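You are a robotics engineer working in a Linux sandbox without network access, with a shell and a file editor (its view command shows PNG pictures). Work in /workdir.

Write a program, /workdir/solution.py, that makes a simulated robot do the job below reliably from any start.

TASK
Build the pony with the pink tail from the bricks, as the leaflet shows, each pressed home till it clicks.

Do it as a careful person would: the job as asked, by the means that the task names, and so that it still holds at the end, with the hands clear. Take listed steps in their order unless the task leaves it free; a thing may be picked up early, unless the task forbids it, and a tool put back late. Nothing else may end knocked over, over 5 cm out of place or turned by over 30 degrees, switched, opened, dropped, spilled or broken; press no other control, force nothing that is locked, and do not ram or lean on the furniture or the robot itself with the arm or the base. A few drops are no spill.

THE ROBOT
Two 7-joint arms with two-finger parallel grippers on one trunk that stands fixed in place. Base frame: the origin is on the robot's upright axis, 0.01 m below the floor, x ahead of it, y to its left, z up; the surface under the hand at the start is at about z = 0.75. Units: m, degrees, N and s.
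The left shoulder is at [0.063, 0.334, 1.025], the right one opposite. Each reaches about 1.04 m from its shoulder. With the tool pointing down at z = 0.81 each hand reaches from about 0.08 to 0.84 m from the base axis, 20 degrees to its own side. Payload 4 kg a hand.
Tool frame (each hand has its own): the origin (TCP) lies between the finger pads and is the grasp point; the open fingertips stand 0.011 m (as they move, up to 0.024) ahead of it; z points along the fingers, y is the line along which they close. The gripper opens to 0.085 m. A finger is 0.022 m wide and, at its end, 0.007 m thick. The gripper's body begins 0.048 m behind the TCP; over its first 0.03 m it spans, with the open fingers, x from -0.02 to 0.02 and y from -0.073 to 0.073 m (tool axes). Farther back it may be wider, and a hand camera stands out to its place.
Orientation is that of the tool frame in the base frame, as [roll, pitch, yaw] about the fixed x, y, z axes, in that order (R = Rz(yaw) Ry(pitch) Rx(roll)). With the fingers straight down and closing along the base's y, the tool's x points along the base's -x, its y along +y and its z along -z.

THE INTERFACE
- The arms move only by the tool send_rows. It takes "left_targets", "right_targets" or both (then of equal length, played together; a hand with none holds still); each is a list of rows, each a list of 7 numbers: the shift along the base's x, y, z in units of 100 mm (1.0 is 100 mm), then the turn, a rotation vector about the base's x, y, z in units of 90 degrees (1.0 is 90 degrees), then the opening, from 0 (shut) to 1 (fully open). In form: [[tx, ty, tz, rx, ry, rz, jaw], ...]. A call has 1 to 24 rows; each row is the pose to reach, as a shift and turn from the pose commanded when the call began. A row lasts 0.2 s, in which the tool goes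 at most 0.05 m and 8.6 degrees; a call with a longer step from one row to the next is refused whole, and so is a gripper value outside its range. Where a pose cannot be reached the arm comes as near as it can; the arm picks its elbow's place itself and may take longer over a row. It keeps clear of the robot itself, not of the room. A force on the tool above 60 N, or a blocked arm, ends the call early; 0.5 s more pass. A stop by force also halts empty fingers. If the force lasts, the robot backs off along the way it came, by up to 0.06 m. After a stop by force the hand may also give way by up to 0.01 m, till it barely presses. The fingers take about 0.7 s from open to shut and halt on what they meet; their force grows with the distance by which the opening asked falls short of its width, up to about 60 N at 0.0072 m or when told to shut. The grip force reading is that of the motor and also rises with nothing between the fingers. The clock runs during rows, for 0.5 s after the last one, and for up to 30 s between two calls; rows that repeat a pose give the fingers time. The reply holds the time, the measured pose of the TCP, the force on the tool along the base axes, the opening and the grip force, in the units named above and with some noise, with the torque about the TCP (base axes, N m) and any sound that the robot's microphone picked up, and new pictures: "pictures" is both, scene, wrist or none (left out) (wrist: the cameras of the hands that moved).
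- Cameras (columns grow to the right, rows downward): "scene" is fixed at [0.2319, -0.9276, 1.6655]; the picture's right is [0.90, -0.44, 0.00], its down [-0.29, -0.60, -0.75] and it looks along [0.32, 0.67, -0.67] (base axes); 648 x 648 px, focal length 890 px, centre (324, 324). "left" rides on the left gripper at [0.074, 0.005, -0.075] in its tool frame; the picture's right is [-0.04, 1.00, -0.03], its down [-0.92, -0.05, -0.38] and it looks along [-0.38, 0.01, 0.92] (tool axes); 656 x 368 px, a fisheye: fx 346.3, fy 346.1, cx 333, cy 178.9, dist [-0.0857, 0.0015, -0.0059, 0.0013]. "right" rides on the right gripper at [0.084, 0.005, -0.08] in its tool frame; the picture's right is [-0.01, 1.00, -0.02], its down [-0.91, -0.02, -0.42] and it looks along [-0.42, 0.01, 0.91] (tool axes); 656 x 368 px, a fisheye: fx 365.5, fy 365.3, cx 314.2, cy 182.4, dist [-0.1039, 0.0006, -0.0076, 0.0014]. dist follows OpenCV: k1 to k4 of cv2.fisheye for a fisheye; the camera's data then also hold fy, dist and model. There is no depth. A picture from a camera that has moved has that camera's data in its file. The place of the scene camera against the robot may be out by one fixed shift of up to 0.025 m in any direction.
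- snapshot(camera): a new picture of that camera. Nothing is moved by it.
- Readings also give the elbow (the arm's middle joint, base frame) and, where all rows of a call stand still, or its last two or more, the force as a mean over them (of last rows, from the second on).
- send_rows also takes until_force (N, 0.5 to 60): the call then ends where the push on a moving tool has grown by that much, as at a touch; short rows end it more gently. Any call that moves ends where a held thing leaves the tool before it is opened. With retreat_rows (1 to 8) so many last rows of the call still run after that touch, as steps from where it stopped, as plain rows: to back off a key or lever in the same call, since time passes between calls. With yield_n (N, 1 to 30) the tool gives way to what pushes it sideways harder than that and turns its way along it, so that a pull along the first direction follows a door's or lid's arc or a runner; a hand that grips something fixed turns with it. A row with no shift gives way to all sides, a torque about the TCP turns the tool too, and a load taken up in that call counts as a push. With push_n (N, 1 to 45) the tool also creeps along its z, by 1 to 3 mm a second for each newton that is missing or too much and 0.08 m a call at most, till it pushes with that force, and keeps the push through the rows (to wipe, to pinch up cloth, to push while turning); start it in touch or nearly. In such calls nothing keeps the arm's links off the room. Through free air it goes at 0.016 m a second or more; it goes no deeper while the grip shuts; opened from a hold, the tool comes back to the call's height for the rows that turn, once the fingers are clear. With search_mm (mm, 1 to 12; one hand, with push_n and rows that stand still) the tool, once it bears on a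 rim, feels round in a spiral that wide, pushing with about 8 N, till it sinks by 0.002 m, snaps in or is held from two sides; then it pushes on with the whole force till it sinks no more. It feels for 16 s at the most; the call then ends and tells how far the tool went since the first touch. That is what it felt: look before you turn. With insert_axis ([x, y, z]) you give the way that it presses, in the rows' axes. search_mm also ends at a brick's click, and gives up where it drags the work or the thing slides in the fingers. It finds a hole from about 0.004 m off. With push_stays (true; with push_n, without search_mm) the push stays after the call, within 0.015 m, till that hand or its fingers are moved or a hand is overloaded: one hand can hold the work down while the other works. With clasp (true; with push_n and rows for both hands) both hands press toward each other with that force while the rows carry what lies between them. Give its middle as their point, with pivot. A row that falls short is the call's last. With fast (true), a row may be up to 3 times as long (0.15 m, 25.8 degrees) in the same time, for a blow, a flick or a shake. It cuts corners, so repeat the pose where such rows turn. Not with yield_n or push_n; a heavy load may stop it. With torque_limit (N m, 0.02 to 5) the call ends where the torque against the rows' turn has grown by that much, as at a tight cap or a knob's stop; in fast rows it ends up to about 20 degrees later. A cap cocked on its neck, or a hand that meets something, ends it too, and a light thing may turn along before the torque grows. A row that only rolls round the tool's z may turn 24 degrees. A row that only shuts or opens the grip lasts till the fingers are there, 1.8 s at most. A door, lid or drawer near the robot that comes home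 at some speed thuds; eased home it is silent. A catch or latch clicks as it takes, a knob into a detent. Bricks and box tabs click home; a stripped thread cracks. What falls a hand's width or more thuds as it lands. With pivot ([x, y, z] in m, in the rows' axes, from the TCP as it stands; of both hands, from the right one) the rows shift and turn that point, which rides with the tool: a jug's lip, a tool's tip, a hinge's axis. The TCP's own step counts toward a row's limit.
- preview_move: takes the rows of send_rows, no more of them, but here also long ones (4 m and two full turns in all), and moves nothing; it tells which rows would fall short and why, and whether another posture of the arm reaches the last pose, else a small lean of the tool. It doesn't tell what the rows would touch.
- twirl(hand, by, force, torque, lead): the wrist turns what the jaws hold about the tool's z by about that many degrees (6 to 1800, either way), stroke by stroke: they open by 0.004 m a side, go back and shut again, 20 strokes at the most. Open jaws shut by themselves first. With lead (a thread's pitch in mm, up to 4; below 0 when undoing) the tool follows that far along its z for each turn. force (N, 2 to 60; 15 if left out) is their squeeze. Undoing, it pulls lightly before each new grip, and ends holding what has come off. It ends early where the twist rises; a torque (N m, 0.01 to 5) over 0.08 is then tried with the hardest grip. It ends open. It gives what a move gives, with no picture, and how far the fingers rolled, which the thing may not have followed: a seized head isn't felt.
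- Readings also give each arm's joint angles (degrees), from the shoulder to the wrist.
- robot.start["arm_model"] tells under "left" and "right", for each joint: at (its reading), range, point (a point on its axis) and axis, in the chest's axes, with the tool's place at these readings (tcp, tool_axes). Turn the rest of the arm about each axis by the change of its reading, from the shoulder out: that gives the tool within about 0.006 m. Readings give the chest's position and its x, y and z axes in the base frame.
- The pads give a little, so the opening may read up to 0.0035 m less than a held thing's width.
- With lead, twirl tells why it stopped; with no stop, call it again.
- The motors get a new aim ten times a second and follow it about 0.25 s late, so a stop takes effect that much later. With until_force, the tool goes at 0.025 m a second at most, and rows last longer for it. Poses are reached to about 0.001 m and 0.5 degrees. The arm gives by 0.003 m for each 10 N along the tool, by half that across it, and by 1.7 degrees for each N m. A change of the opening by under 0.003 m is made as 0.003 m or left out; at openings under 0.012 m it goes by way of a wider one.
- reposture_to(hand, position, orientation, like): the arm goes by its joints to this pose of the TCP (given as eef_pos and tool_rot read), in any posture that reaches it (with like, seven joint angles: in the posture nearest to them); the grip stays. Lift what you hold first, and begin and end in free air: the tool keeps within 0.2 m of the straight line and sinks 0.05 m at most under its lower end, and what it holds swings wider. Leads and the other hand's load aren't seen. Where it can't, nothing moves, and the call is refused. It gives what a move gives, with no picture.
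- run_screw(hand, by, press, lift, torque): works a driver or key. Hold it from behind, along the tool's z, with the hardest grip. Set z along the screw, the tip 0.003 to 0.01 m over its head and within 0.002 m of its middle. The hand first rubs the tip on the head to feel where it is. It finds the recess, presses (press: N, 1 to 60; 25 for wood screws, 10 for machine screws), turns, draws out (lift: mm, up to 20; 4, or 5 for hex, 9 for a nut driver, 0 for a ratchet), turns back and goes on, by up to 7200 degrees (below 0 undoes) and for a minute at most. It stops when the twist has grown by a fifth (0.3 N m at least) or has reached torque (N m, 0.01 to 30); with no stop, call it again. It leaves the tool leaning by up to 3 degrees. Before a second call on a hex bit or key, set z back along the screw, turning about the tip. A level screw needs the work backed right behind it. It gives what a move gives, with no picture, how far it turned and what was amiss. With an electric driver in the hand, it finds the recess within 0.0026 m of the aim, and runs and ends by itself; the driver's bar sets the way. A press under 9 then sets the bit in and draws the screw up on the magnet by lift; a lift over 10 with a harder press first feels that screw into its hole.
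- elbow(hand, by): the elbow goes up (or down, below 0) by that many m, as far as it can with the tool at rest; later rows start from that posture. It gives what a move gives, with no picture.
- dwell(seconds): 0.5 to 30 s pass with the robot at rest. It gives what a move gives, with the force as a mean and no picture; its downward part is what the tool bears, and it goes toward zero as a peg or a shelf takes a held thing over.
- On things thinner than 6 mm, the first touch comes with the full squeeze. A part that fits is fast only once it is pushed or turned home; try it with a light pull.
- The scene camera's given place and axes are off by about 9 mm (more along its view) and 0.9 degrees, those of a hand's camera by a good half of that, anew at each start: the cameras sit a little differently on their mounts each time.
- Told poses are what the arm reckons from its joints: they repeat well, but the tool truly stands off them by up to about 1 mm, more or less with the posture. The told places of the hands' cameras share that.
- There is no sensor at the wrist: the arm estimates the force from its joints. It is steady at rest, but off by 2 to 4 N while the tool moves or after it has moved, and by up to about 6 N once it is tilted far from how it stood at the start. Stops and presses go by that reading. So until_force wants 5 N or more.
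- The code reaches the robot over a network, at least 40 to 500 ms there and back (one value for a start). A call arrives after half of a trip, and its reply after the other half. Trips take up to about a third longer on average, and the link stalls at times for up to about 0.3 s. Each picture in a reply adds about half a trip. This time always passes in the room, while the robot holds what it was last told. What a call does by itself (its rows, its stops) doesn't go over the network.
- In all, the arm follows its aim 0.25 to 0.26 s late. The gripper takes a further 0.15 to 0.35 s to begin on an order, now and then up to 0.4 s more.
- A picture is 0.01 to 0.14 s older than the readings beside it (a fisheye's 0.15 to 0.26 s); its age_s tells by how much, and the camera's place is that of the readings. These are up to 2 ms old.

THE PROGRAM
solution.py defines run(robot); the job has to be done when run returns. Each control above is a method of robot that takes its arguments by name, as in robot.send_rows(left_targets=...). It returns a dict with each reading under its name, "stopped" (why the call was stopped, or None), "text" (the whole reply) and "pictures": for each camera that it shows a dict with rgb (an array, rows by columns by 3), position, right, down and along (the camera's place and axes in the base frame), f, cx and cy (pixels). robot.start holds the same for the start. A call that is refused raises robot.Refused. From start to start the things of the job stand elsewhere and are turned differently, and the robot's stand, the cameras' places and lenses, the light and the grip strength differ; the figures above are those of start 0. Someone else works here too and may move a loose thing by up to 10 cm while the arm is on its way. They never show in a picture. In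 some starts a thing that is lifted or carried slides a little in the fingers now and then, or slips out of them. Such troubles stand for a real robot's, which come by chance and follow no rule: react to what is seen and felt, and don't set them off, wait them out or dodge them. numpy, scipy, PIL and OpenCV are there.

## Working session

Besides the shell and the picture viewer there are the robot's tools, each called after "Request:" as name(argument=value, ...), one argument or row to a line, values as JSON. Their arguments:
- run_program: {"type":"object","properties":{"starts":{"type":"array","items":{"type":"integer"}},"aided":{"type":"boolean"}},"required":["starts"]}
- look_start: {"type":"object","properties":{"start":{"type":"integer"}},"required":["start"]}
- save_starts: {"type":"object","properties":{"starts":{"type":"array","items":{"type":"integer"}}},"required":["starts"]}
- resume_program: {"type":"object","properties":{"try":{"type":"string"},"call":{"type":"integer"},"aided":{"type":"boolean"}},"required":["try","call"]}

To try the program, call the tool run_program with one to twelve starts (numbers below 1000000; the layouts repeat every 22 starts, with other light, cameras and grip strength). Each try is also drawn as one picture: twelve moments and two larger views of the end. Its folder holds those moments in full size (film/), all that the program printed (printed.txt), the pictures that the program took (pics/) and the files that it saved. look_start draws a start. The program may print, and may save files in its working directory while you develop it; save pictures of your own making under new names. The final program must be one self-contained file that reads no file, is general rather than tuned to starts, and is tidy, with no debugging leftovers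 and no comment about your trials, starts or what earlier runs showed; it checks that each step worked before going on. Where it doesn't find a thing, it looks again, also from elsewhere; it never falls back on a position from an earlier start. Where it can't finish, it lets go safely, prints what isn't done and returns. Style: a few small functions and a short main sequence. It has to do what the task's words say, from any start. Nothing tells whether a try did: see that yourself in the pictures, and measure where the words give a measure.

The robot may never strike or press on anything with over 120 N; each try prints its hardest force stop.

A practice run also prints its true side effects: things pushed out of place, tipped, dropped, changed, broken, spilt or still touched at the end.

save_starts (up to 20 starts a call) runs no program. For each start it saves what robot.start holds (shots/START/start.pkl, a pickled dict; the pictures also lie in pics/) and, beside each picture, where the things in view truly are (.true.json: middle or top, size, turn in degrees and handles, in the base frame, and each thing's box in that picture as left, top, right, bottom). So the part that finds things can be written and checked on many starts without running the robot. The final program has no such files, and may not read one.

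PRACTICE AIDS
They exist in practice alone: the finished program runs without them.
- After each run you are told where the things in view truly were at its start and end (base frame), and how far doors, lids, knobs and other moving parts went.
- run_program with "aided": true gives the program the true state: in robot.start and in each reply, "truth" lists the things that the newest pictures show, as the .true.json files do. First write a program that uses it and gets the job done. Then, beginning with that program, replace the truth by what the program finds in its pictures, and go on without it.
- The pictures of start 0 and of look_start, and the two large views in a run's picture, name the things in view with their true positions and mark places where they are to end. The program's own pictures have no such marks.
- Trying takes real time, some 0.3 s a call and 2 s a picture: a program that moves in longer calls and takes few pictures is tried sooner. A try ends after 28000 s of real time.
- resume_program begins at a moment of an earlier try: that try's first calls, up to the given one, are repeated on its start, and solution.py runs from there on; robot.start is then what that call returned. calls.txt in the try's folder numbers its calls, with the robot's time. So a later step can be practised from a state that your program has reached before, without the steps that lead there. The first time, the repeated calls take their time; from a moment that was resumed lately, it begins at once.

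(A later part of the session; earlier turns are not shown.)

View /workdir/m.png

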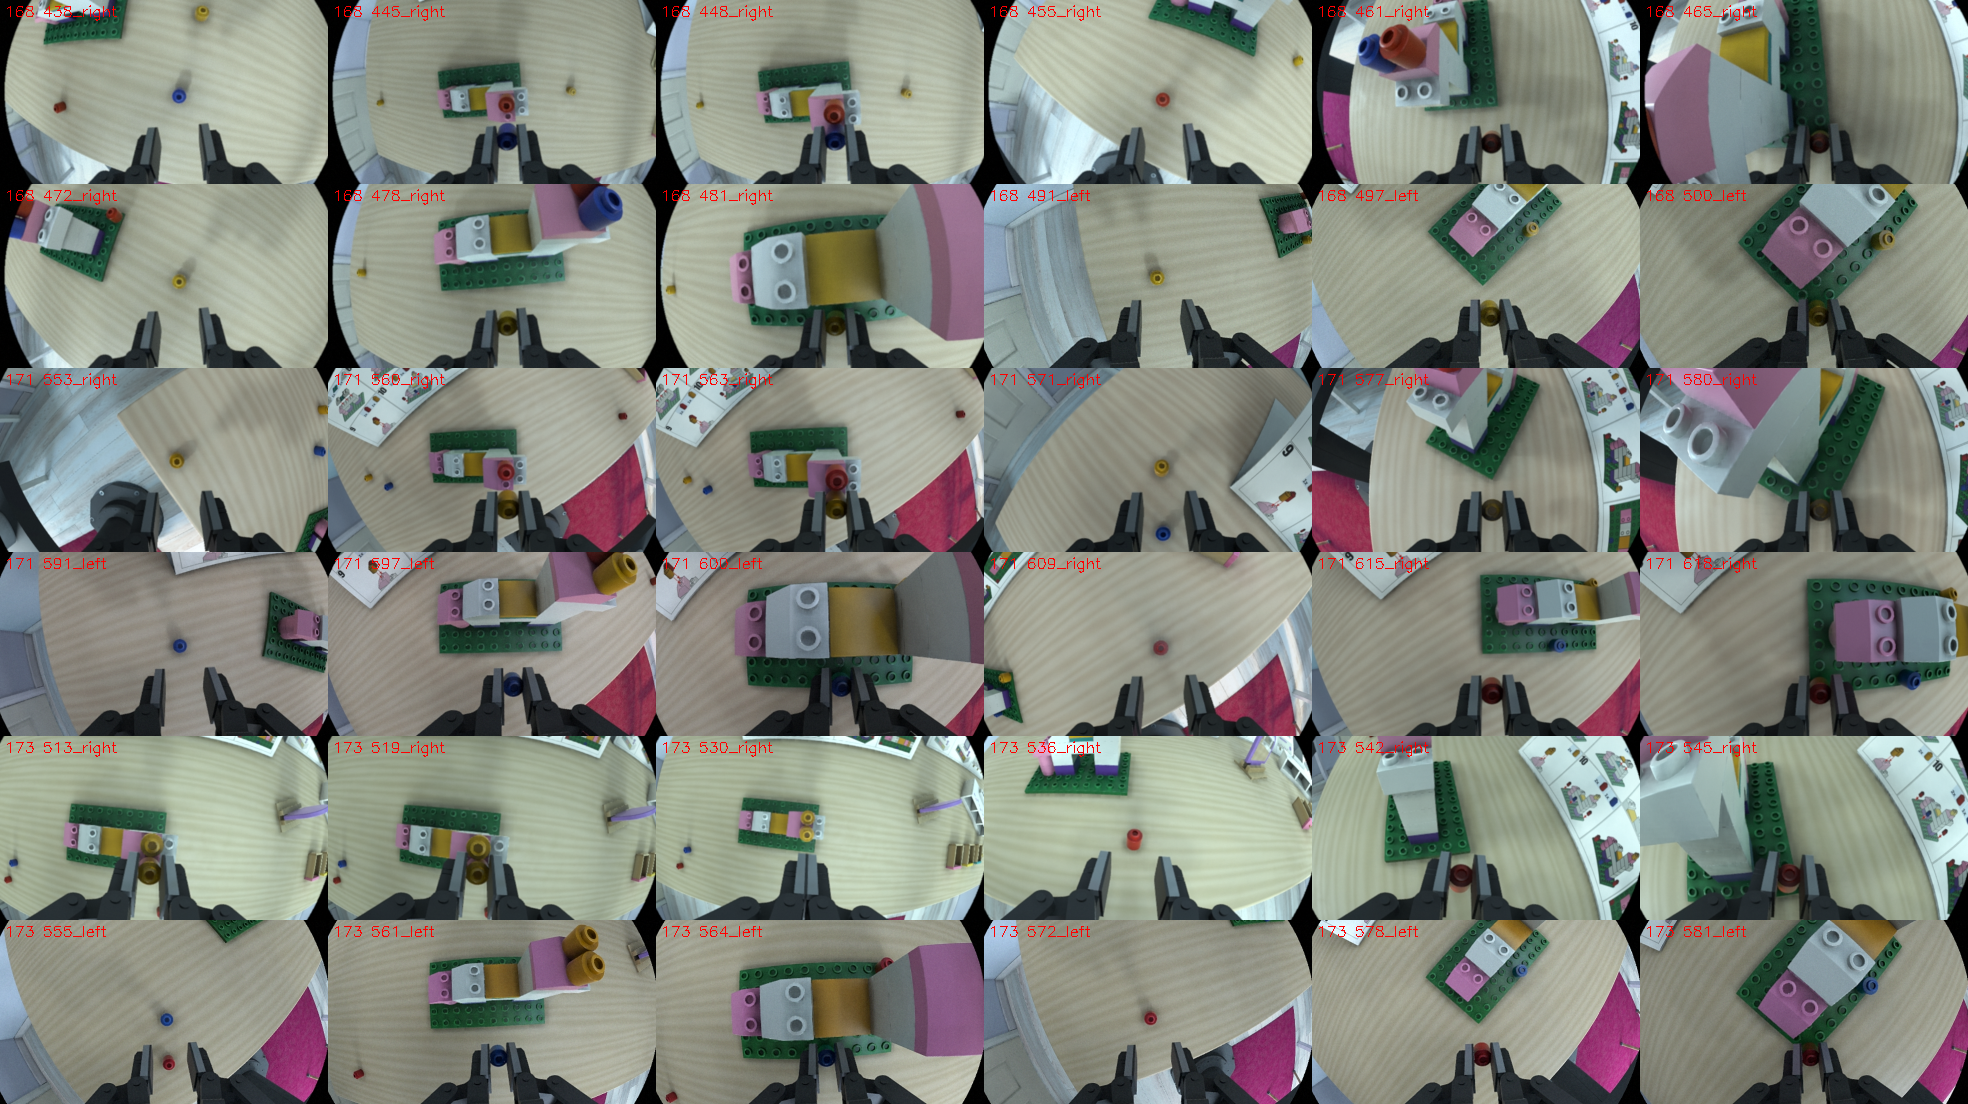

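View /workdir/runs/041_start171/film.png

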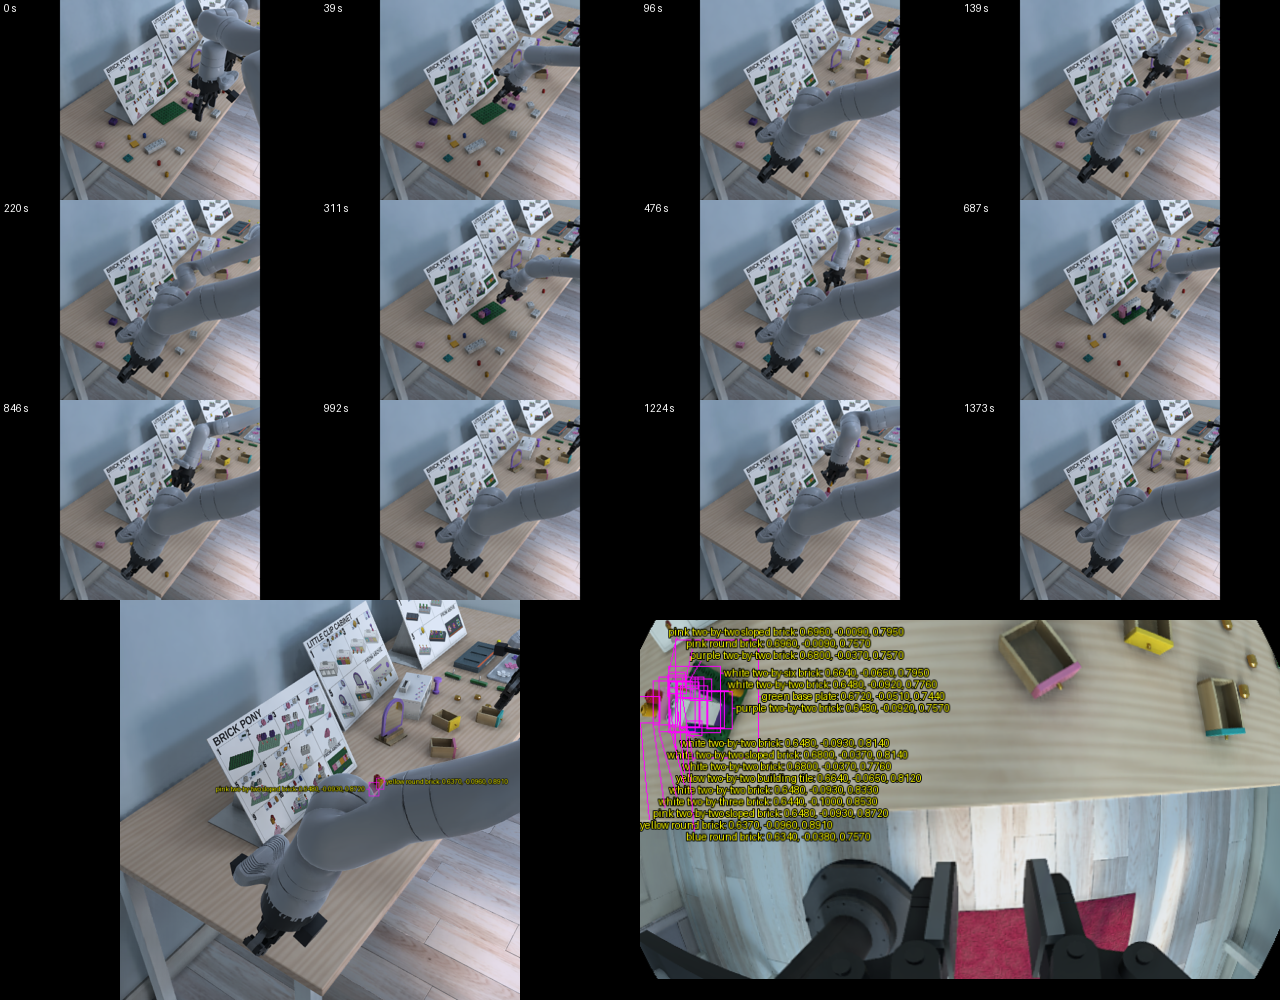

